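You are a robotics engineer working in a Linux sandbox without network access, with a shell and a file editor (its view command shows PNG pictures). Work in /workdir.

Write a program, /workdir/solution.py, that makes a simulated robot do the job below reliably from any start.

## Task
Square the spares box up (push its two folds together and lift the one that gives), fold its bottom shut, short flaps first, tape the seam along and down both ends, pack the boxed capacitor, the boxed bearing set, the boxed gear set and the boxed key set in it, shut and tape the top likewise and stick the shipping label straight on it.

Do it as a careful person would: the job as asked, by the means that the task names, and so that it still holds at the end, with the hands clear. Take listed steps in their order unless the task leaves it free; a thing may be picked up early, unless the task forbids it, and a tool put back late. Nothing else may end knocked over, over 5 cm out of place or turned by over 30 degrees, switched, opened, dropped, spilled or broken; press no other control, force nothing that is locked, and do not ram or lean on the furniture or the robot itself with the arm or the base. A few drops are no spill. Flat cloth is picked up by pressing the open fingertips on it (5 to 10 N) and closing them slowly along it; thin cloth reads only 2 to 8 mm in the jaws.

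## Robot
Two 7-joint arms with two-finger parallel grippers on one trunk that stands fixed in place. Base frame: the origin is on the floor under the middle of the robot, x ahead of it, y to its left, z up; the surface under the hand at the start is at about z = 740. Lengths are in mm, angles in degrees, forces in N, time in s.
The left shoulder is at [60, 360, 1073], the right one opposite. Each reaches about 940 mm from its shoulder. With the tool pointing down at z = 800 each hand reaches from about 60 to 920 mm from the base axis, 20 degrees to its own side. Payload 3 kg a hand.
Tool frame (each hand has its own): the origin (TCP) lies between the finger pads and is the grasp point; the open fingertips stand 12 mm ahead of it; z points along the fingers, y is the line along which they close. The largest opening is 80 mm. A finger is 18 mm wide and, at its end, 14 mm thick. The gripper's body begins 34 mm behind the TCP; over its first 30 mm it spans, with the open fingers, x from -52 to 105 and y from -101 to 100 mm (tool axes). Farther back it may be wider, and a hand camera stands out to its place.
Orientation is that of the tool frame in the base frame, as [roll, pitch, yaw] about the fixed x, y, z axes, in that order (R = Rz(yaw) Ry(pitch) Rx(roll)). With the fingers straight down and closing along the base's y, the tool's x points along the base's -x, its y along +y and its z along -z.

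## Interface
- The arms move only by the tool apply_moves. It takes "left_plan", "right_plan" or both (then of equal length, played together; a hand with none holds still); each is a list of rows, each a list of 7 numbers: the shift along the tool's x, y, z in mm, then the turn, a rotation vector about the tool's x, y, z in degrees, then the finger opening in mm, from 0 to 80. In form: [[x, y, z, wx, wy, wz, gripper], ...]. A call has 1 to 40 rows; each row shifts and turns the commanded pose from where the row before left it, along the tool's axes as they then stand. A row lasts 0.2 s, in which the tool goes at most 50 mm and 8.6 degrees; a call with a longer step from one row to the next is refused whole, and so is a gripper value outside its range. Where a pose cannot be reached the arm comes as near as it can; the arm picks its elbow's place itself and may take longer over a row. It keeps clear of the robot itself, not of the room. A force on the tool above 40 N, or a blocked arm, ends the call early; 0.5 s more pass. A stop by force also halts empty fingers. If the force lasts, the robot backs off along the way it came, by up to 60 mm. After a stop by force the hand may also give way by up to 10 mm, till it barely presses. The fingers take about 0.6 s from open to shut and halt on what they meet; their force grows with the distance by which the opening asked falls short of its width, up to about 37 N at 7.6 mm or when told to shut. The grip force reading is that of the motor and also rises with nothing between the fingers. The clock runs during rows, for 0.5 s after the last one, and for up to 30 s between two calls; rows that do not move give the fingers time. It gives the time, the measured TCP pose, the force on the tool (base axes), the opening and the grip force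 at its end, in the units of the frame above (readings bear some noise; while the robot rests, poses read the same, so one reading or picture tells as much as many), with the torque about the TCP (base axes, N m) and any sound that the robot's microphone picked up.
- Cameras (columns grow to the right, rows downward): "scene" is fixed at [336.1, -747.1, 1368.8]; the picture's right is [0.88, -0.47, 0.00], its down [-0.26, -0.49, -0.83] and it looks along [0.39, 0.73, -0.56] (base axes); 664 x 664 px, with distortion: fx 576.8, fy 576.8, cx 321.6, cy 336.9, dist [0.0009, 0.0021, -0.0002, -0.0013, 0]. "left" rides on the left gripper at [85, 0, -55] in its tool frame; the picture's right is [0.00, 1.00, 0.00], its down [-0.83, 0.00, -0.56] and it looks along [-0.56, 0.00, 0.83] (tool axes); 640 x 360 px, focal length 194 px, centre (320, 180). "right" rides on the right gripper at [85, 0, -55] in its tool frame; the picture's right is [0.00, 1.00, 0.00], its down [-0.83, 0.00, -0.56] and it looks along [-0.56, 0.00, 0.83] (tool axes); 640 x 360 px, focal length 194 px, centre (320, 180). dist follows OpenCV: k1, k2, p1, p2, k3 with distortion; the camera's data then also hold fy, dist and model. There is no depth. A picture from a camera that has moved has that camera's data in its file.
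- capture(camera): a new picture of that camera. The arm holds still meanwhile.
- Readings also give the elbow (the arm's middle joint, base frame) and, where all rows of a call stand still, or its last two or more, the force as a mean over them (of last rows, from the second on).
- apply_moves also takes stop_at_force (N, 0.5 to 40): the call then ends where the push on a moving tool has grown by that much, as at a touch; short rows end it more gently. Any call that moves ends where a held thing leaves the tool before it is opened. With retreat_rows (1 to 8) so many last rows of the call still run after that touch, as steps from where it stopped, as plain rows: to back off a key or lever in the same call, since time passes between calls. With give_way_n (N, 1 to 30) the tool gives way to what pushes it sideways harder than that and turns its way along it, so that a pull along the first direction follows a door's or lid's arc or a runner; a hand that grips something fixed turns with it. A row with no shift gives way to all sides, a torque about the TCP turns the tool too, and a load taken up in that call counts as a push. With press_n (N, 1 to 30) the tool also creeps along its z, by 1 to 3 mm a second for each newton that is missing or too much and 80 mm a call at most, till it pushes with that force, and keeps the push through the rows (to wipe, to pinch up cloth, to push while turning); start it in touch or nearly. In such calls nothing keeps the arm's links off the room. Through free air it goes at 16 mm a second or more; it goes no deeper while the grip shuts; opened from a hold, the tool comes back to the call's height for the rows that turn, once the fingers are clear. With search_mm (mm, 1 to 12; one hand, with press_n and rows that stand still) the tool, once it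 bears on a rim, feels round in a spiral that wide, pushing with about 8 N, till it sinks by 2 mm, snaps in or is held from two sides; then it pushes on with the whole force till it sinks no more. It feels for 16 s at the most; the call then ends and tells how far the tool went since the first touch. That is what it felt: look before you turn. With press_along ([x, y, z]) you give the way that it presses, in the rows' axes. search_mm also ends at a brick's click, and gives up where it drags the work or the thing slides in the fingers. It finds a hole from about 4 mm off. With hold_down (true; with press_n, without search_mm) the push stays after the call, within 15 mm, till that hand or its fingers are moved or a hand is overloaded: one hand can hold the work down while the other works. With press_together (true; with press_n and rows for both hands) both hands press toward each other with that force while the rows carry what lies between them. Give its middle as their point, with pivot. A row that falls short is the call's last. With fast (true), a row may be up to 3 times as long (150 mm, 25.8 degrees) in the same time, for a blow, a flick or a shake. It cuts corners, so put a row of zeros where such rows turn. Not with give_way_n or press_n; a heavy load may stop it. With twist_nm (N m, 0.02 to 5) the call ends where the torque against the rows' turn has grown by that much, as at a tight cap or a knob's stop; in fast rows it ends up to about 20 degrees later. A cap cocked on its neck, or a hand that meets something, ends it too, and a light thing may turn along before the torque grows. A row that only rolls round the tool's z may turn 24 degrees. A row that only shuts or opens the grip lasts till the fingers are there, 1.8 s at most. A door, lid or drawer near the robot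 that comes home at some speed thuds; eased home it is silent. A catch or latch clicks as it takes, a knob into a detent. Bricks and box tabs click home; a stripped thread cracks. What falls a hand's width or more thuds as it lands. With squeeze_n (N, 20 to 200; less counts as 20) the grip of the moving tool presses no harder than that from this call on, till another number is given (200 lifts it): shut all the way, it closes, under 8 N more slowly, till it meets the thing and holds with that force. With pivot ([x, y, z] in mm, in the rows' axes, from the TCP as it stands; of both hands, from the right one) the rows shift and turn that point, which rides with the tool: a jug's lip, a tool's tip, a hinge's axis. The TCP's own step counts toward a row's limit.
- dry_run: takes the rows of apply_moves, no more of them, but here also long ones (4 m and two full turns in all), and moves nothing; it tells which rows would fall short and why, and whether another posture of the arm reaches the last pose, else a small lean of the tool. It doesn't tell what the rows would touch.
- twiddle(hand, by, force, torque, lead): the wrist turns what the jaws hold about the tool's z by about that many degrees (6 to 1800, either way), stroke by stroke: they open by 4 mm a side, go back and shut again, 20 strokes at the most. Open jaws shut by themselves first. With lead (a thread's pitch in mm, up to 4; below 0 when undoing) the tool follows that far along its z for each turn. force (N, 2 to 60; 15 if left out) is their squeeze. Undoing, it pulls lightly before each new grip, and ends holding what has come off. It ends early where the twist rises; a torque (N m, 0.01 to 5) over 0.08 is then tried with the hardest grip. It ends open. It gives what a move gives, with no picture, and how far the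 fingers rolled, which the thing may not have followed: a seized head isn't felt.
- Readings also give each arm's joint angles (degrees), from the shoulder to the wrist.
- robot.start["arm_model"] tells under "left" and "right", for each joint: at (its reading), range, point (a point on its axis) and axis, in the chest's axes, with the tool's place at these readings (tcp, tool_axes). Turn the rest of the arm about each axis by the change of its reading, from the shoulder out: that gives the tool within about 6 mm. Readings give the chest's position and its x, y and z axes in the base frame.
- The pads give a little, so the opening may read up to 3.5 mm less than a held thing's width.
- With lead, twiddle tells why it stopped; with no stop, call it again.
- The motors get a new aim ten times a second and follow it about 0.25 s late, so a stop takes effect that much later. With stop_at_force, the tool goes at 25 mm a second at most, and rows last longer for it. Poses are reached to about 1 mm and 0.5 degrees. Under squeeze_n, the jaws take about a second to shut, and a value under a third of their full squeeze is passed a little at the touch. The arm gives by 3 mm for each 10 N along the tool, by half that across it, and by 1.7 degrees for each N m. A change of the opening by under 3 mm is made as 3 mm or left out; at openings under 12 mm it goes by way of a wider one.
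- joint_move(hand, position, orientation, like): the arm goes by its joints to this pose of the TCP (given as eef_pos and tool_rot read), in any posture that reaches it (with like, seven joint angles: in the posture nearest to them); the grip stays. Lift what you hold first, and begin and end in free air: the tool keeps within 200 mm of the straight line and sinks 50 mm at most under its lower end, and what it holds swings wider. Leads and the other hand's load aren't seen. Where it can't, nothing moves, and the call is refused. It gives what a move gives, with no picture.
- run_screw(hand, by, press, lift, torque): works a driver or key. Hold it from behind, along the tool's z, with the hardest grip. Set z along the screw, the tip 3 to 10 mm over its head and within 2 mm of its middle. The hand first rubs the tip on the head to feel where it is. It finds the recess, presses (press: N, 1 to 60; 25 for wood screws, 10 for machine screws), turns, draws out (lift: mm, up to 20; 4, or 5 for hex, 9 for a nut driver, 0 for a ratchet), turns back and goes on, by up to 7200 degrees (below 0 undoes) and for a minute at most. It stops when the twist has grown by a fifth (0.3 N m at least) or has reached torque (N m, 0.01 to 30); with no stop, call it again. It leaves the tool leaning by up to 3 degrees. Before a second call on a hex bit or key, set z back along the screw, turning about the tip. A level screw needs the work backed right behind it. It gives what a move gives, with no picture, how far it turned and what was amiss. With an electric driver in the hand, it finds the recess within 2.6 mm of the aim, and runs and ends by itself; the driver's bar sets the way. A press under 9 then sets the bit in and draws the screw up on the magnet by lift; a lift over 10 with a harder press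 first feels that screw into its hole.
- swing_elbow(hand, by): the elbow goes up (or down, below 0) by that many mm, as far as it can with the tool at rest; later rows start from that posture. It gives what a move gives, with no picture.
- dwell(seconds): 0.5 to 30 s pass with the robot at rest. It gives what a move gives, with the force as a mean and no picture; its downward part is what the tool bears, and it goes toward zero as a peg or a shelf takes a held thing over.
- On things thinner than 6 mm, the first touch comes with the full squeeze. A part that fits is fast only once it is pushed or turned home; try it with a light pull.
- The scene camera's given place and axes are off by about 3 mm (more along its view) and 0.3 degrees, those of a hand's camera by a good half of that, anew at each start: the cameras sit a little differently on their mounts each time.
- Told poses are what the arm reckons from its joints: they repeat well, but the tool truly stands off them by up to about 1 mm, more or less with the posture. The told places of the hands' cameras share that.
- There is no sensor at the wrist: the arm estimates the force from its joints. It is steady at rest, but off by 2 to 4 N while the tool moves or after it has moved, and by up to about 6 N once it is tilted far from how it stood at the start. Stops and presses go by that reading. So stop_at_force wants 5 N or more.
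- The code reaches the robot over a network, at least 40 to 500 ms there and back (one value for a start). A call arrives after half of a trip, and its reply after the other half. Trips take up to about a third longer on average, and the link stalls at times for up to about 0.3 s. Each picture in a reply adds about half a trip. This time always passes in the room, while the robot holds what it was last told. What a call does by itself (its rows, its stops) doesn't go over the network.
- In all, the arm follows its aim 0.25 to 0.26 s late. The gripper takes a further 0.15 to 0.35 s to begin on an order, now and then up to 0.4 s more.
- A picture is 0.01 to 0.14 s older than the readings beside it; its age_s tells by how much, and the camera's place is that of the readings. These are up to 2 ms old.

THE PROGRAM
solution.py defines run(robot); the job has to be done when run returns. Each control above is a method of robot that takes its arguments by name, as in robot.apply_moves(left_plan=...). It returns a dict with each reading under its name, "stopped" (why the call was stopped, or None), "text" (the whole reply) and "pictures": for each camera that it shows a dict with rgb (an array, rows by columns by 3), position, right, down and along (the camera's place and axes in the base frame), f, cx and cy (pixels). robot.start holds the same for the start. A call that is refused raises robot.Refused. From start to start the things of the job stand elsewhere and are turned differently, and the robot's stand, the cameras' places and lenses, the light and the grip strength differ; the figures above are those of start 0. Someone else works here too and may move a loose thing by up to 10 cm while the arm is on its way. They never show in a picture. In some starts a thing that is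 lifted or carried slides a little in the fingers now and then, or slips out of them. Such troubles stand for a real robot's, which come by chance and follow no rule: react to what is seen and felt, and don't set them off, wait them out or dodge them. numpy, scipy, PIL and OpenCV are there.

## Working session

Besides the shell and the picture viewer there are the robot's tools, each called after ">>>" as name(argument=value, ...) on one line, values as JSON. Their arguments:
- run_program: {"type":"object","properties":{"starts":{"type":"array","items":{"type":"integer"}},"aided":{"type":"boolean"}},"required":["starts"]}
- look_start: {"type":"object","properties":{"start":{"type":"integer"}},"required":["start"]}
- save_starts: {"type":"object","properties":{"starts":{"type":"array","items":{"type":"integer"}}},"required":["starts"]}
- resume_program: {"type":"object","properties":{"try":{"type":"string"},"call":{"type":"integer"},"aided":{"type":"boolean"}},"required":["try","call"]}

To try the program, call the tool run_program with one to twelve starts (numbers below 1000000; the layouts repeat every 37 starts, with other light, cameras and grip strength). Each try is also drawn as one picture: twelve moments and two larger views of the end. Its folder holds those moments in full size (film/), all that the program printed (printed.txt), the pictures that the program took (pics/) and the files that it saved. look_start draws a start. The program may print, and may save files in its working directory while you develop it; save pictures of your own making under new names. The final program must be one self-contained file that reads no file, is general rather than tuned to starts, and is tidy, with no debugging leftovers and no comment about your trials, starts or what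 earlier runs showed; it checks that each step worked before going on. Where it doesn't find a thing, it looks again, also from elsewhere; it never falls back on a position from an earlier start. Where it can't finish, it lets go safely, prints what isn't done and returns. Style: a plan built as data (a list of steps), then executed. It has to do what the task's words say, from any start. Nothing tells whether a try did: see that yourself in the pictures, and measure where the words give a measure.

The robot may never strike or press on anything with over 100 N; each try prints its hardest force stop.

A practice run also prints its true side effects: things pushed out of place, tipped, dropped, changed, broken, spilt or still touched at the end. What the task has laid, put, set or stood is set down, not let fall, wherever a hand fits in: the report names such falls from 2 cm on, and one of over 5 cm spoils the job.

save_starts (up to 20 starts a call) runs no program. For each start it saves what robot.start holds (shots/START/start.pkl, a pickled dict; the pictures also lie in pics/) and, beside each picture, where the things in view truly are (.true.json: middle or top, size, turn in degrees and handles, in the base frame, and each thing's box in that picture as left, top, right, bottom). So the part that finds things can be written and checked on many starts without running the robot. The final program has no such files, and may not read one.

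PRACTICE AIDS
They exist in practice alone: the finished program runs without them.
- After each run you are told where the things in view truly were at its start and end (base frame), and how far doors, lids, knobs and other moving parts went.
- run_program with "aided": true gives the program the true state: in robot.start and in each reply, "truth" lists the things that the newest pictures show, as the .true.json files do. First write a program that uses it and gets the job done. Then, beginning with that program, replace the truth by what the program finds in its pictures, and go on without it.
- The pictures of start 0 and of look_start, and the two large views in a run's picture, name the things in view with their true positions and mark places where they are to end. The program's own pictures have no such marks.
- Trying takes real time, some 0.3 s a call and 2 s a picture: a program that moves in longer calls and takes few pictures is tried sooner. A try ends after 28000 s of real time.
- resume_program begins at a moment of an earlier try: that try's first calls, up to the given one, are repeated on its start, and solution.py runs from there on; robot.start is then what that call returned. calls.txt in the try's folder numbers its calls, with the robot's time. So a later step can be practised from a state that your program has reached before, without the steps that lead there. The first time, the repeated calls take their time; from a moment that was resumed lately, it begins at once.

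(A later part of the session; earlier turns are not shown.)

```bash
cd /workdir && ls && wc -l src/*.py && cat src/50_scene.py
```

```text
dev
pics
runs
shots
solution.py
src
start0
v
  204 src/10_head.py
  119 src/20_shapes.py
  228 src/30_vision.py
  270 src/40_arms.py
  323 src/50_scene.py
  258 src/60_box.py
   68 src/70_flaps.py
  310 src/75_tape.py
  132 src/80_pack.py
   92 src/85_label.py
   94 src/90_plan.py
 2098 total
# ---------------------------------------------------------------------------- the workbench

@dataclass(frozen=True)
class Thing:
    """Something on the table: how it looks, and where and with which hands to search for it."""
    name: str
    shape: list
    looks: object
    hands: tuple
    region: Frame
    reach: tuple
    swing: float
    footprint: tuple
    least: float


FLAT = Thing("flat box", FLAT_BOX, View.card, HANDS, Frame(630, -80, 0), (200, 300), 90, (370, 255), 0.5)
TRAY = Thing("picking board", BOARD, View.card, ("left",), Frame(670, 290, 0), (220, 220), 90, BOARD_SIZE[:2], 0.4)
GUN = Thing("tape gun", GUN_RED, View.red, ("right",), Frame(630, -450, 0), (200, 200), 60, (307, 130), 0.45)
FEEDER = Thing("label", LABEL, View.label, HANDS, Frame(840, -290, 0), (170, 210), 50, (150, 125, 15), 0.6)


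@dataclass(frozen=True)
class Carton:
    """How a boxed part lies: its length, width and height so, and the height of what it lies on."""
    size: tuple
    foot: float

    @property
    def shape(self):
        return cuboid(*self.size[:2], self.foot, self.foot + self.size[2])


@dataclass(frozen=True)
class Load:
    """What a hand carries: how wide it is, give or take some play, and the waypoint at which it can be put back."""
    width: float
    home: tuple = None
    play: float = 5.0


class Bench:
    """What is known about the table and the things on it."""

    def __init__(self, robot):
        self.arms = Arms(robot)
        self.edge = None
        self.places = {}
        self.box, self.stance, self.form = None, LYING, Form(0)
        self.station, self.views = None, []
        self.gun_home, self.gun_leeway, self.weakness = None, 32.0, 0.0
        self.loads, self.neighbours, self.handled, self.stowed = {}, [], set(), set()

    @property
    def mid(self):
        return self.stance.mid(self.form)

    def holds(self, hand):
        return hand in self.loads and abs(self.arms.width(hand) + 1 - self.loads[hand].width) < self.loads[hand].play

    def clearance(self, hand, waypoint, joints):
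        """How far a hand at a waypoint and its forearm stay from the standing box, the feeder and the shelf."""
        forearm = np.linspace(*self.arms.models[hand].forward(joints)[3][3:5], 5)
        middles = np.vstack([waypoint[0] + HAND[:, :3] @ waypoint[1].T, forearm])
        gaps = []
        for frame, shape in ((self.box, self.stance.shape(self.form)), (self.places[FEEDER.name], FEEDER_BODY),
                             (Frame(self.edge, 0, 0), SHELF)):
            balls, corners = frame.local(middles), np.vstack(shape)
            beyond = np.maximum(np.maximum(balls - corners.max(axis=0), corners.min(axis=0) - balls), 0)
            gaps.append(np.linalg.norm(beyond, axis=1) - np.r_[HAND[:, 3], np.full(5, FOREARM)])
        return np.min(gaps)

    def easiest(self, hand, options):
        """Of some (waypoint, cost), the waypoint that suits the arm and keeps clear best, and its clearance."""
        rated = []
        for waypoint, cost in options:
            joints, effort = self.arms.models[hand].posture([waypoint], [waypoint], np.inf)
            clearance = self.clearance(hand, waypoint, joints)
            rated.append((waypoint, clearance, -effort - 10 * max(0, effort - 4) - cost - max(0, 15 - clearance)))
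        return best(rated)[:2]

    def take(self, hand, name, way, load, squeeze):
        """Lead the open hand through some waypoints and shut it on a thing."""
        if self.arms.go(hand, *way, step=5, stop_at_force=9):
            raise Trouble(f"the hand met the {name} instead of taking it")
        self.arms.grip([hand], 0, squeeze_n=squeeze)
        self.loads[hand] = load
        if not self.holds(hand):
            raise Trouble(f"the hand missed the {name}")

    def release(self, hand, gap):
        self.arms.grip([hand], min(80, self.loads[hand].width + gap), squeeze_n=200)
        del self.loads[hand]

    def put_back(self, hand):
        """Set what a hand carries down where it belongs, and draw the hand clear."""
        arms, home = self.arms, self.loads[hand].home
        arms.go(hand, shifted(home, 150 * Z), spin=6, step=35)
        arms.go(hand, shifted(home, 25 * Z), step=20)
        arms.go(hand, shifted(home, -4 * Z), step=3, stop_at_force=8)
        self.release(hand, 30)
        arms.go(hand, backed(home, 70), step=20)

    def carry_back(self, hand):
        home = self.loads[hand].home
        self.arms.travel({hand: reachable(hand, raised(home, 400))}, ahead=lambda _: [home])
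        self.put_back(hand)

    def views_from(self, x, y, height):
        """Pictures from both hands, with their cameras toward the robot."""
        goals = {hand: (np.array([x, y + SIDE[hand] * 240, TABLE + height]), tool(-Z, -X), 80) for hand in HANDS}
        return dict(zip(HANDS, self.arms.peer(goals)))

    def views_of(self, frame, height, hands=HANDS):
        """Pictures of a place from its left and from its right."""
        self.views = self.arms.peer({hand: (frame.at(up=height) + SIDE[hand] * 125 * Y - 25 * X, tool(-Z, SIDE[hand] * Y), 80)
                                     for hand in hands})
        return self.views

    def search(self, things):
        """Find things from high up, from one place after the other until all are seen."""
        for x, y in LOOKOUTS:
            views = self.views_from(x, y, 410)
            self.edge = self.edge or np.mean([table_edge(view) for view in views.values()])
            self.arms.rear = self.edge + SHELF[0, 0]
            for thing in list(things):
                evidence = [(views[hand], thing.looks(views[hand])) for hand in thing.hands]
                frame, quality = fit(evidence, thing.shape, thing.region, thing.reach, thing.swing, 12)
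                if quality > thing.least:
                    self.places[thing.name] = frame
                    things = [other for other in things if other is not thing]
            if not things:
                return
        raise Trouble("not found: " + ", ".join(thing.name for thing in things))

    def see(self, thing, hand, path):
        """Look closely at a thing. For a place of it, path gives the waypoint to look from and those that follow."""
        for _ in range(4):
            guess = self.places[thing.name]
            first, *rest = path(guess)
            evidence = [(view, thing.looks(view)) for view in self.arms.peer({hand: first}, ahead=lambda _: rest)]
            frame, quality = fit(evidence, thing.shape, guess, (120, 120), 45, 8)
            if quality < thing.least:
                self.search([thing])
                continue
            self.places[thing.name] = frame = refine(evidence, lambda: thing.shape, frame, spacing=5)[0]
            if frame.distance(guess) < 20 and abs(frame.yaw - guess.yaw) < 12:
                return frame
        raise Trouble(f"the {thing.name} is not to be seen")

    def find_part(self, view, part, least):
        """The carton and its place that fit a view best, or None. It may lie on any face, on or off the board."""
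        (length, width, height), board, found = part.size, self.places[TRAY.name], [(None, least)]
        for blob in blobs(view, view.tinted(part.colour), 35, 50)[:5]:
            if (span("left", blob, -Z) > 860 or self.box.holds(blob, 2 * HALF_LONG + 40, 2 * HALF_WIDE + 20)
                    or self.places[GUN.name].holds(blob, *GUN.footprint)):
                continue
            foot = BOARD_SIZE[2] * board.holds(blob, BOARD_SIZE[0] + 20, BOARD_SIZE[1] + 20)
            images = [view.carton(part.colour, by_card) for by_card in {True, foot > 0}]
            for image, size, yaw in product(images, (part.size, (length, height, width), (width, height, length)), (0, 90)):
                carton, evidence = Carton(size, foot), [(view, image)]
                place, sharpness = fit(evidence, carton.shape, Frame(*blob[:2], yaw), (40, 40), 45, 7)
                place, _, quality = refine(evidence, lambda: carton.shape, place, spacing=4)
                found.append(((carton, place), sharpness * quality * (1 if size == part.size else 0.85)))
        return best(found)[0]

    def see_part(self, part, stance):
        """Search for a boxed part, then look at it and its neighbours from the waypoint that stance gives for it.

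        One that is nowhere on the table may have slipped into the box.
        """
        board, others = self.places[TRAY.name], [other for other in PARTS if other not in self.stowed | {part}]
        self.stowed.discard(part)
        for x, y, height in ((board.x - 60, board.y, 190), (board.x - 90, board.y, 340), (470, 230, 380), (520, -20, 380)):
            goal, guess = (np.array([x, y, TABLE + height]), tool(-Z, -X), 80), None
            for _ in range(4):
                view, = self.arms.peer({"left": goal})
                found = self.find_part(view, part, 0.36 if guess else 0.15)
                if not found:
                    break
                self.neighbours = [neighbour for neighbour in (self.find_part(view, other, 0.25) for other in others)
                                   if neighbour and neighbour[1].distance(found[1]) > 25]
                if guess and found[1].distance(guess) < 25:
                    return found
                goal, guess = stance(*found), found[1]
        self.stowed.add(part)
        raise Trouble(f"the {part.name} is not to be seen")

    def room(self, points):
        """How far some points stay from the neighbours of the part that was seen last, as seen from above."""
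        return min((np.linalg.norm(np.maximum(2 * np.abs(place.local(point)[:2]) - carton.size[:2], 0)) / 2
                    for point in points for carton, place in self.neighbours), default=np.inf)

    def see_flat_box(self):
        """Look at the flat box; u comes to point from the fold that lies on the table to the other."""
        for _ in range(3):
            guess = self.places[FLAT.name]
            views = self.views_of(guess, CLEAR)
            evidence = [(view, view.card()) for view in views]
            box, quality = fit(evidence, FLAT_BOX, guess, (130, 130), 90, 14)
            if quality < FLAT.least:
                self.search([FLAT])
                continue
            box = refine(evidence, lambda: FLAT_BOX, box)[0]
            self.places[FLAT.name] = self.box = box.moved(by=180 * (slot_side(views, box) < 0)).facing(-90, 360)
            if box.distance(guess) < 50:
                return self.box
        raise Trouble("the flat box is not to be seen")

    def see_box(self, hands=HANDS, stance=None, **angles):
        """Look at the opened box.

        The keywords give the angles to try for what has changed in its form, and a new stance that it may be in.
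        """
        forms = [replace(Form() if stance else self.form, **dict(zip(angles, values))) for values in product(*angles.values())]
        states = [(stance or self.stance, form) for form in forms] + [(self.stance, self.form)] * bool(stance)
        for _ in range(3):
            guess = self.box
            evidence = [(view, view.card()) for view in self.views_of(guess, 370, hands)]
            found = []
            for search in ((24, 9, 6), (130, 90, 14)):
                found += [match(evidence, *state, guess, *search) for state in states]
                *state, quality = best(found)
                if quality > 0.55:
                    break
            if quality < 0.48:
                break
            self.box, self.stance, self.form = state
            if self.box.distance(guess) < 50:
                return self.form
        raise Trouble("the box is not where, or not as, it should be")

    def watch_box(self, hand):
        """See with one hand whether the box is still where it was, and park that hand."""
        box, form = self.box, self.form
        self.see_box([hand])
        self.form = form
        if self.box.distance(box) < 9 and abs(self.box.yaw - box.yaw) < 4:
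            self.box = box
        self.arms.park(hand)

    def strain(self, frame, hand, place, fingers):
        """By how much an arm leaves its easy reach, for a place of the TCP and a direction of the fingers in a frame.

        The wrist also keeps off the trunk and the shelf, and it runs out of turn unless level fingers point well inward.
        """
        position, fingers = frame.place(place), unit(frame.place(fingers) - frame.at())
        length, wrist = span(hand, position, fingers), (position - 207 * fingers)[:2]
        inward = SIDE[hand] * np.cross(fingers, position - SHOULDER[hand])[2]
        return (max(length - FAR, NEAR - length, 0) + 0.01 * length + max(190 - np.linalg.norm(wrist), 0)
                + 0.5 * max(wrist[0] + 80 - self.arms.rear, 0) * (wrist[1] < SHELF[1, 1])
                + 0.7 * max(115 - inward, 0) * (abs(fingers[2]) < 0.2))

    def roomiest(self, x, yaws, oblongs, work, keep_free=(), turns=(0,)):
        """A place for the box, if possible at x and the first of some yaws, with room and within easy reach.

        oblongs (length, width) about the box have to be free, also while it passes through some turns.
        work lists (hand, place of the TCP, direction of the fingers) about it.
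        """
        things = np.vstack([self.places[thing.name].place(border(*thing.footprint)) for thing in (TRAY, GUN, FEEDER)])
        obstacles = np.vstack([things, *keep_free])
        halves = np.array(oblongs)[:, None] / 2

        def merit(frame):
            rooms = np.min([(np.abs(frame.moved(by=angle).local(obstacles)[:, :2]) - halves).max(axis=2).min(axis=0)
                            for angle in turns], axis=0)
            room, collision = rooms.min(), -min(rooms[:len(things)].min(), 0)
            overhang = self.edge - frame.place(rectangle(2 * HALF_LONG, 2 * HALF_WIDE, 0))[:, 0].min()
            strain = sum(self.strain(frame, *task) for task in work)
            return (0.4 * min(room, 45) + 3 * min(room - 8, 0) - 3 * collision - strain
                    - 0.5 * max(overhang + 12, 0) - 0.1 * abs(frame.x - x) - 0.3 * abs(frame.yaw - yaws[0]))

        xs = max(self.edge + 65, 500) + np.arange(0, 170, 15)
        return max((Frame(*values) for values in product(xs, range(-270, 170, 15), yaws)), key=merit)

    def flat_spot(self, box):
        """Where the flat box can be pushed open and stood up, turned toward that as far as it can be at one go."""
        yaw = box.yaw + np.clip(-90 - box.yaw, -80, 80)
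        work = [("left", (-47, -170, 150), (0, 4, -1)), ("left", (-92, 77, 250), -Z)] if yaw == -90 else [("left", Z, -Z)]
        return self.roomiest(590, [yaw], [(380, 255), (440, 100)], work, turns=steps(box.yaw - yaw, 0, 15))

    def spot(self, lengthwise, turning=False):
        """Where the standing box has room for the work on it, lengthwise or crosswise to the robot.

        The bottom is taped where there is room for turning the box over, unless that cramps the arm at the near end.
        In a weak grip the gun sags, and the hand turns toward its nose to make up for that.
        """
        if not lengthwise:
            work = [("left", (-92, 77, 250), -Z), ("right", (92, -77, 250), -Z)]
            return self.roomiest(560, [-90], [(300, 200), (420, 60)], work)
        mid, weak, sag, yaws = self.mid, self.weakness, ramp(self.weakness, 0.2, 0.4), [0, -5, -10, -15]
        near_end = "right", (-262 - 24 * weak, 0, mid + 190 - 50 * weak), (0.32 * sag, 1, -0.15 * sag)
        work = [("right", (207, 0, mid + 195), (0, 1, -0.35 * sag)), near_end,
                ("left", (20, 57, mid + 60), (0, -2, -3)), ("left", (0, 48, mid + 150), -Z)]
        if self.stance == BOTTOM_UP:
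            roomy = self.roomiest(600, yaws, [(290, 170), (150, 400)], work)
            cramped = self.strain(roomy, *near_end) > 8 + 20 * sag
            return self.roomiest(600, yaws, [(290, 170)], work) if cramped and not turning else roomy
        peeling = self.places[FEEDER.name].place(border(180, 145, -140, 42))
        return self.roomiest(600, yaws, [(250, 190), (420, 60)], work + [("left", (48, -22, 120), (0, -2, -3))], [peeling])

    def spot_aside(self, point):
        """Where the folded box lets the right arm reach out to a point."""
        x, y, _ = SHOULDER["right"] - point
        lane = Frame(*point[:2], np.degrees(np.arctan2(y, x)))
        work = [("left", (-110, 75, 150), (0, -1, -3)), ("right", (110, -75, 150), (0, 1, -3))]
        return self.roomiest(520, [0, -10, 10], [(227, 170)], work, [lane.place(border(440, width, 90)) for width in (80, 240)])

    def packing_spot(self, stray):
        gripping = [self.places[TRAY.name].place(border(BOARD_SIZE[0] + 100, BOARD_SIZE[1] + 100))]
        if stray:
            gripping += [stray.place(disc((0, 0), radius, 0)) for radius in (60, 170)]
        return self.roomiest(560, [PACKING_YAW], [(227, 170)], [("left", (17, -16, 55), (-1, 0, -4))], gripping)


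def survey(bench):
    bench.search([FLAT, TRAY, GUN, FEEDER])


def is_surveyed(bench):
    return all(thing.name in bench.places for thing in (FLAT, TRAY, GUN, FEEDER))
```

```bash
cd /workdir && cat src/90_plan.py && cat /tmp/st6.py && cat /tmp/extra_weak.py && cat dev/build.sh
```

```text
# ---------------------------------------------------------------------------- the job

@dataclass(frozen=True)
class Step:
    """Something to do, and the look that tells whether it has been done."""
    name: str
    action: object
    check: object
    arguments: tuple = ()
    tries: int = 3


def shutting(end):
    return [
        Step(f"fold the short {end} flaps", fold_short_flaps, are_short_flaps_in),
        Step("turn the box lengthwise", partial(turn_box, lengthwise=True), is_turned),
        Step(f"fold the first long {end} flap", fold_right_flap, is_right_flap_in),
        Step(f"fold the second long {end} flap", fold_left_flap, is_left_flap_in),
        Step(f"tape the {end}", tape_seam, is_taped, tries=5),
        Step("put the tape gun back", return_gun, is_gun_back, tries=5),
    ]


PLAN = [
    Step("find the things", survey, is_surveyed),
    Step("push the box open", open_box, is_open),
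    Step("stand it bottom up", stand_box, is_standing),
    Step("square it", square_box, is_square),
    *shutting("bottom"),
    Step("turn it over", turn_over, is_upright),
    Step("open it wide", open_wide, is_wide_open),
    *[Step(f"pack the {part.name}", pack, is_packed, (part,), 5) for part in PARTS],
    Step("turn the box crosswise", partial(turn_box, lengthwise=False), is_turned),
    *shutting("top"),
    Step("peel the label off", take_label, is_label_taken),
    Step("stick the label on", stick_label, is_labelled),
]


def get_clear(bench):
    """Draw the hands back after trouble. What they carry is put back; the label stays in the hand."""
    arms = bench.arms
    bench.loads = {hand: load for hand, load in bench.loads.items() if bench.holds(hand)}
    empty = [hand for hand in HANDS if hand not in bench.loads and arms.is_low(hand)]
    for hand in empty:
        arms.grip([hand], max(44, arms.width(hand)), squeeze_n=200)
    for hand in HANDS:
        with suppress(Refusal):
            if hand in empty:
                arms.go(hand, backed(arms.aim[hand], 30), step=15)
            arms.rise([hand])
    for hand, load in list(bench.loads.items()):
        if load.home:
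            bench.carry_back(hand)


def let_go(bench):
    """Give up with the hands empty and clear. A label that is still held goes back onto its feeder."""
    if bench.holds("right") and not bench.loads["right"].home:
        home = label_grip(bench.places[FEEDER.name], 15 - LABEL_LONG / 2, 0, LABEL_HEIGHT + 30, 46)
        bench.loads["right"] = replace(bench.loads["right"], home=home)
    with suppress(Trouble):
        get_clear(bench)


def outcome(bench, step, deed):
    """What a deed of a step returns. After trouble the hands are cleared, and it is None."""
    try:
        return bool(deed(bench, *step.arguments))
    except (Trouble, ValueError) as trouble:
        print(f"{step.name}: {trouble}")
    for _ in range(3):
        with suppress(Trouble):
            return get_clear(bench)


def attempt(bench, step):
    """Do a step until its check is passed. A check that meets with trouble is made again."""
    for _ in range(step.tries):
        outcome(bench, step, step.action)
        verdicts = (outcome(bench, step, step.check) for _ in range(3))
        if next((verdict for verdict in verdicts if verdict is not None), False):
            return True
    return False


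def run(robot):
    bench = Bench(robot)
    for index, step in enumerate(PLAN):
        if not attempt(bench, step):
            let_go(bench)
            print("Not done:", "; ".join(left.name for left in PLAN[index:]))
            return
    print("The box is packed, taped and labelled.")
import os; OUT=os.environ["OUT"]
exec(open('/tmp/st.py').read().split('for s in sorted')[0])
import sys,pickle,glob
from multiprocessing import Pool
start=pickle.load(open('/workdir/runs/093_start13/state_8.pkl','rb'))['start']
M=ArmModel(start,'right')
def geo(b,box,d):
    b.box=box; st=Strip(b); st.droop=d
    N=[st.roller(-st.END-12,u,st.flat) for u in (st.TOP,45,13)]+[st.roller(-st.END-12,st.TOP+8,st.SHALLOW)]
    F=[st.roller(150,105,92),st.roller(143,25,100),st.roller(st.END+10,9,100)]
    lat=min(np.linalg.norm(np.cross(n[0]-SHOULDER['right'],n[1][:,2])) for n in N)
    o=N[-1][0]-SHOULDER['right']; z=N[-1][1][:,2]; side=np.cross(o,z)[2]
    return min(span('right',n[0],n[1][:,2]) for n in N),side,max(span('right',n[0],n[1][:,2]) for n in F)
def job(a):
    s,w,up=a
    b=bench_of(s); b.form=Form(90,65,0,0); b.stance=UPRIGHT if up else BOTTOM_UP; b.weakness=w
    A=b.spot(True); b.form=Form(90,90,55,55)
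    g0,g1=geo(b,A,0),geo(b,A,20 if w>=.4 else 0)
    things=np.vstack([b.places[t.name].place(border(*t.footprint)) for t in (TRAY,GUN,FEEDER)])
    room=lambda ob:(np.abs(A.local(things)[:,:2])-np.array(ob)/2).max(axis=1).min()
    left=max(span('left',A.place(p),unit(A.place(f)-A.at())) for p,f in(((20,57,b.mid+60),(0,-2,-3)),((0,48,b.mid+150),-Z)))
    return (s,w,up,np.round(astuple(A)).astype(int).tolist(),round(min(g0[0],g1[0])),round(g1[1]),round(max(g0[2],g1[2])),round(left),round(room((290,170))),round(room((150,400))))
if __name__=='__main__':
    R=Pool(2).map(job,[(s,w,up) for s in range(37) for w in (0,.5,1) for up in (0,1)])
    pickle.dump(R,open(OUT,'wb'))
    print('layout weak up station nearspan side farspan leftspan room turnroom')
    for key,rev in((4,0),(5,0),(6,1),(7,1),(8,0)):
        print('--',key)
        for r in sorted(R,key=lambda r:r[key],reverse=bool(rev))[:10]: print(r)
_take=Bench.take
def _take2(self,hand,name,way,load,squeeze): return _take(self,hand,name,way,load,20 if name==GUN.name else squeeze)
Bench.take=_take2
Bench.weakness=property(lambda s:1.0,lambda s,v:None)
#!/bin/bash
# build.sh final | build.sh dev [stop=99] [tries=3] [resume_run resume_step] [extra.py]
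cd /workdir; cat src/*.py > solution.py
if [ "$1" != final ]; then
  cat dev/harness.py >> solution.py
  R=None; [ -n "$4" ] && [ "$4" != - ] && R="('$4',$5)" && python3 -c "
import pickle,glob; d=(glob.glob('/workdir/runs/$4')+glob.glob('/workdir/runs/$4_*'))[0]; print('resume',d.split('/')[-1],'call',pickle.load(open(d+'/state_$5.pkl','rb'))['n'])"
  echo "DEV_STOP=${2:-99}; DEV_TRIES=${3:-3}; DEV_RESUME=$R" >> solution.py
  [ -n "$6" ] && cat $6 >> solution.py
fi
python3 -c "import ast;ast.parse(open('solution.py').read())"; python3 -m pyflakes solution.py 2>/dev/null | head
```

```bash
cd /workdir && grep -n "arms.width\|\.width(" src/*.py; cat src/40_arms.py
```

```text
src/40_arms.py:141:        return View(self.robot.capture(camera=hand)["pictures"][hand], self.grey[hand], self.width(hand))
src/50_scene.py:59:        return hand in self.loads and abs(self.arms.width(hand) + 1 - self.loads[hand].width) < self.loads[hand].play
src/60_box.py:98:        if not 1.2 < arms.width(hand) < 6:
src/75_tape.py:188:        self.unloaded, self.shut = self.arms.force("right"), self.arms.width("right")
src/75_tape.py:200:                width = arms.width("right")
src/75_tape.py:204:                felt, gape = (arms.force("right") - self.unloaded) @ normal, arms.width("right") - self.shut
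src/75_tape.py:205:                prised = arms.width("right") > width + 0.25 or gape > self.GAPE
src/80_pack.py:66:    if arms.width("left") < 20:
src/80_pack.py:69:    bench.loads["left"] = Load(arms.width("left") + 1, home)
src/90_plan.py:46:        arms.grip([hand], max(44, arms.width(hand)), squeeze_n=200)
# ---------------------------------------------------------------------------- moving
# A waypoint is (TCP position, tool axes, finger opening or None to keep it).

def angle_between(axes, other):
    return np.degrees(Rotation.from_matrix(axes.T @ other).magnitude())


def pieces(start, goal, step, spin):
    """Into how many pieces the way between two waypoints falls, at most step mm and spin degrees each."""
    return int(max(np.linalg.norm(goal[0] - start[0]) / step, angle_between(start[1], goal[1]) / spin) - 1e-6) + 1


def span(hand, position, fingers):
    """How far the wrist is from the shoulder, for a place of the TCP and a direction of the fingers."""
    offset = position - SHOULDER[hand]
    ahead = offset @ fingers
    return np.hypot(np.linalg.norm(offset - ahead * fingers) - 88, ahead - 207)


def reachable(hand, waypoint):
    """A waypoint, shifted toward the shoulder or away from it into easy reach."""
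    position, axes, opening = waypoint
    outward = unit((position - 207 * axes[:, 2] - SHOULDER[hand]) * (1, 1, 0))
    for _ in range(3):
        length = span(hand, position, axes[:, 2])
        position = position + outward * (np.clip(length, NEAR, FAR) - length)
    return position, axes, opening


class ArmModel:
    """Kinematics of one arm, to choose postures that leave room in every joint."""

    EASY, LEEWAY = np.array([10, 10, 5, 120, 0, 65, -45]), np.array([80, 60, 60, 80, 120, 100, 200])
    USUAL = [(10, 10, 5, 120, 0, 65, roll) for roll in (20, -70, -160, 100)]
    UNUSUAL = [(10 - out, 30, out, 120, wrist, 30, roll)
               for out, wrist, roll in product((-40, 0, 40), (-120, 0, 120), (-150, -40, 70))]

    def __init__(self, start, hand):
        model, chest = start["arm_model"][hand], np.array(start["chest position"])
        self.zero, (self.low, self.high) = np.array(model["at"]), np.array(model["range"]).T
        self.points, self.axes = model["point"] + chest, unit(np.array(model["axis"]))
        self.tcp, self.tool = model["tcp"] + chest, np.array(model["tool_axes"]).T

    def forward(self, joints):
        """Tool position and axes, their Jacobian, and the places of the joints."""
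        turns = Rotation.from_rotvec(self.axes * (joints - self.zero)[:, None], degrees=True).as_matrix()
        rotation, shift, points, axes = np.eye(3), np.zeros(3), [], []
        for point, axis, own in zip(self.points, self.axes, turns):
            points.append(rotation @ point + shift)
            axes.append(rotation @ axis)
            shift, rotation = shift + rotation @ (point - own @ point), rotation @ own
        tcp = rotation @ self.tcp + shift
        return tcp, rotation @ self.tool, np.hstack([np.cross(axes, tcp - points) / 300, axes]).T, points

    def solve(self, waypoint, joints, easing=20):
        """Joint angles for a waypoint near the given ones, and by how much they miss it.

        For some rounds, the joints also ease away from their ends.
        """
        for count in range(easing + 10):
            tcp, axes, jacobian, _ = self.forward(joints)
            miss = np.r_[(waypoint[0] - tcp) / 300, Rotation.from_matrix(waypoint[1] @ axes.T).as_rotvec()]
            inverse = jacobian.T @ np.linalg.inv(jacobian @ jacobian.T + 1e-4 * np.eye(6))
            relief = -0.1 * ((2 * joints - self.low - self.high) / (self.high - self.low)) ** 7 * (count < easing)
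            change = inverse @ miss + relief - inverse @ jacobian @ relief
            size = np.abs(change).max()
            joints = np.clip(joints + np.degrees(change) * min(1, 0.3 / (size + 1e-9)), self.low, self.high)
            if size < 2e-3:
                break
        return joints, 300 * np.linalg.norm(miss)

    def follow(self, joints, path):
        """Go through a path with the least motion of the joints, as the robot does.

        Returns the last joint angles, and how much the arm had to strain and how awkward it was on average.
        """
        places = list(path[:1])
        for start, goal in zip(path, path[1:]):
            twist = Rotation.from_matrix(start[1].T @ goal[1]).as_rotvec()
            places += [(start[0] + (goal[0] - start[0]) * share, start[1] @ Rotation.from_rotvec(twist * share).as_matrix())
                       for share in np.linspace(0, 1, pieces(start, goal, 45, 8) + 1)[1:]]
        strain, awkwardness = 0.0, 0.0
        for place in places:
            before, (joints, miss) = joints, self.solve(place, joints, 1)
            room = min((joints - self.low).min(), (self.high - joints).min(), joints[3] - 30)
            _, _, jacobian, points = self.forward(joints)
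            from_trunk = np.linalg.norm(np.linspace(*points[3:5], 5)[:, :2], axis=1).min()
            excesses = (10 * (miss - 1), (12 - room) / 2, (np.abs(joints - before).max() - 20) / 4, (190 - from_trunk) / 5,
                        50 * (0.15 - np.linalg.svd(jacobian, compute_uv=False)[-1]))
            strain = max(strain, np.maximum(excesses, 0).sum())
            awkwardness += np.sum(((joints - self.EASY) / self.LEEWAY) ** 2) / len(places)
            if strain > 500:
                break
        return joints, strain, awkwardness

    def effort(self, joints, way, work):
        """How hard it is to go along a way from some joint angles, and then through the waypoints of the work."""
        joints, strain, _ = self.follow(joints, way)
        return strain if strain > 500 else strain + sum(self.follow(joints, work)[1:])

    def posture(self, way, work, enough=3.0):
        """The joint angles with which to begin a way, so that it and the work take least effort; and that effort."""
        found = []
        for seeds in (self.USUAL, self.UNUSUAL):
            for seed in seeds:
                joints, miss = self.solve(way[0], np.array(seed, float))
                if all(np.abs(joints - other).max() > 15 for other, _ in found):
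                    found.append((joints, self.effort(joints, way, work) if miss < 2 else 1000 + miss))
            if any(effort < enough for _, effort in found):
                break
        return min(found, key=lambda option: option[1])


class Arms:
    """Both arms: their readings, their cameras and moves through waypoints."""

    def __init__(self, robot):
        self.robot, self.reply = robot, robot.start
        self.models = {hand: ArmModel(robot.start, hand) for hand in HANDS}
        self.grey = {hand: hand_grey(robot.start["pictures"][hand]) for hand in HANDS}
        self.aim = {hand: (*self.pose(hand), 80.0) for hand in HANDS}
        self.headroom, self.rear = CLEAR, np.inf

    def pose(self, hand):
        axes = Rotation.from_euler("xyz", self.reply[f"{hand}_tool_rot"], degrees=True).as_matrix()
        return np.array(self.reply[f"{hand}_eef_pos"], float), axes

    def force(self, hand):
        return np.array(self.reply[f"{hand}_ft_force"], float)

    def width(self, hand):
        return self.reply[f"{hand}_width"]

    def joints(self, hand):
        return np.array(self.reply[f"{hand}_joint angles"], float)

    def heard(self, sound):
        return sound in str(self.reply.get("heard"))

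    def look(self, hand):
        return View(self.robot.capture(camera=hand)["pictures"][hand], self.grey[hand], self.width(hand))

    def wait(self, seconds):
        self.reply = self.robot.dwell(seconds=seconds)

    def rows(self, paths, step, spin):
        """Rows that take the hands through paths of equal length, and the last waypoints."""
        now, rows = {hand: self.aim[hand] for hand in paths}, {hand: [] for hand in paths}
        for goals in zip(*paths.values()):
            count = max(pieces(now[hand], goal, step, spin) for hand, goal in zip(paths, goals))
            for hand, goal in zip(paths, goals):
                position, axes, opening = now[hand]
                opening = opening if goal[2] is None else float(goal[2])
                twist = Rotation.from_matrix(axes.T @ goal[1]).as_rotvec(degrees=True) / count
                for _ in range(count):
                    rows[hand].append([*(axes.T @ (goal[0] - position) / count).tolist(), *twist.tolist(), opening])
                    axes = axes @ Rotation.from_rotvec(twist, degrees=True).as_matrix()
                now[hand] = (goal[0], goal[1], opening)
        return rows, now

    def move(self, paths, step=45, spin=8, rest=0, **options):
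        """Follow paths with at most step mm and spin degrees a row, then rest for some rows.

        With stop_at_force it tells whether something was touched; any other stop is trouble.
        """
        rows, ends = self.rows(paths, step, spin)
        for hand in rows:
            rows[hand] += [[0.0] * 6 + [ends[hand][2]]] * rest
        for first in range(0, len(rows[hand]), 40):
            plans = {f"{hand}_plan": rows[hand][first:first + 40] for hand in rows}
            try:
                self.reply = self.robot.apply_moves(**plans, **options)
                stop, refusal = self.reply["stopped"], "out of reach" if "out of reach" in self.reply["text"] else None
            except self.robot.Refused as error:
                stop, refusal = None, error
            if stop or refusal:
                self.aim.update({hand: (*self.pose(hand), rows[hand][first][6]) for hand in paths})
                if stop and "force" in stop and "stop_at_force" in options:
                    return True
                kind = Refusal if not stop else Loss if "left the tool" in stop else Trouble
                raise kind(f"the {' and the '.join(paths)} hand stopped ({stop or refusal})")
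        self.aim.update(ends)
        return False

    def go(self, hand, *waypoints, **options):
        return self.move({hand: waypoints}, **options)

    def both(self, path, **options):
        """Move each hand through the waypoints that a function gives for it."""
        return self.move({hand: path(hand) for hand in HANDS}, **options)

    def grip(self, hands, opening, **options):
        self.move({hand: [shifted(self.aim[hand], opening=opening)] for hand in hands}, rest=2, **options)

    def within(self, hand, waypoint):
        """A waypoint, shifted into easy reach. High up on the right it also leaves the hand room to turn before the shelf."""
        waypoint = reachable(hand, waypoint)
        x, y, z = waypoint[0]
        return shifted(waypoint, X * min(self.rear - 135 - x, 0) if y < -100 and z > TABLE + 305 else 0, waypoint[2])

    def over(self, hand, waypoint):
        return self.within(hand, raised(waypoint, self.headroom))

    def is_low(self, hand):
        return self.aim[hand][0][2] < TABLE + self.headroom - 3

    def rise(self, hands):
        paths = {hand: [self.over(hand, self.aim[hand])] for hand in hands if self.is_low(hand)}
        if paths:
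            self.move(paths)

    def swing(self, hand, waypoint, like):
        position, axes, _ = waypoint
        try:
            self.reply = self.robot.joint_move(
                hand=hand, position=position.tolist(), like=like.tolist(),
                orientation=Rotation.from_matrix(axes).as_euler("xyz", degrees=True).tolist())
        except self.robot.Refused as refusal:
            raise Refusal(f"the {hand} arm cannot swing round ({refusal})") from None
        arrived = not self.reply["stopped"]
        self.aim[hand] = (*((position, axes) if arrived else self.pose(hand)), self.aim[hand][2])
        if not arrived:
            raise Trouble(f"the {hand} arm stopped ({self.reply['stopped']})")

    def cross(self, goals):
        self.move({hand: [self.over(hand, self.aim[hand]), self.over(hand, goal), goal] for hand, goal in goals.items()})
        self.aim.update({hand: (self.pose(hand)[0], *self.aim[hand][1:]) for hand in goals})

    def travel(self, goals, ahead=lambda hand: []):
        """Take hands up, over everything on the table and down to their goals.

        An arm swings into another posture on the way if that suits the goal and the waypoints ahead of it better.
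        Where the robot refuses the way, the hands go one by one by way of their parking places.
        """
        def plan(hand, via):
            return via, *self.models[hand].posture([via, self.over(hand, goals[hand]), goals[hand]], [goals[hand], *ahead(hand)])

        try:
            for hand, goal in goals.items():
                aim, about = self.aim[hand], angle_between(self.aim[hand][1], goal[1]) > 120
                direct = np.inf if about else self.models[hand].effort(
                    self.joints(hand), [aim, self.over(hand, aim), self.over(hand, goal), goal], [goal, *ahead(hand)])
                if direct > 2:
                    via, joints, effort = plan(hand, self.over(hand, shifted(goal, SIDE[hand] * 70 * Y)))
                    if effort + 1 < direct:
                        self.rise(goals)
                        self.swing(hand, via, joints)
            self.cross(goals)
        except Refusal:
            for hand in goals:
                with suppress(Refusal):
                    self.go(hand, self.over(hand, self.aim[hand]), self.over(hand, (PARK[hand], *self.aim[hand][1:])))
            for hand, goal in goals.items():
                with suppress(Refusal):
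                    self.swing(hand, *plan(hand, self.over(hand, (PARK[hand], *goal[1:])))[:2])
                self.cross({hand: goal})

    def travel_both(self, goal, **ahead):
        self.travel({hand: goal(hand) for hand in HANDS}, **ahead)

    def park(self, *hands):
        self.travel({hand: parked(hand) for hand in hands})

    def peer(self, goals, **ahead):
        """Pictures from some hands at their goals, or from as near to these as they come."""
        with suppress(Refusal):
            self.travel({hand: self.within(hand, goal) for hand, goal in goals.items()}, **ahead)
        return [self.look(hand) for hand in goals]
```

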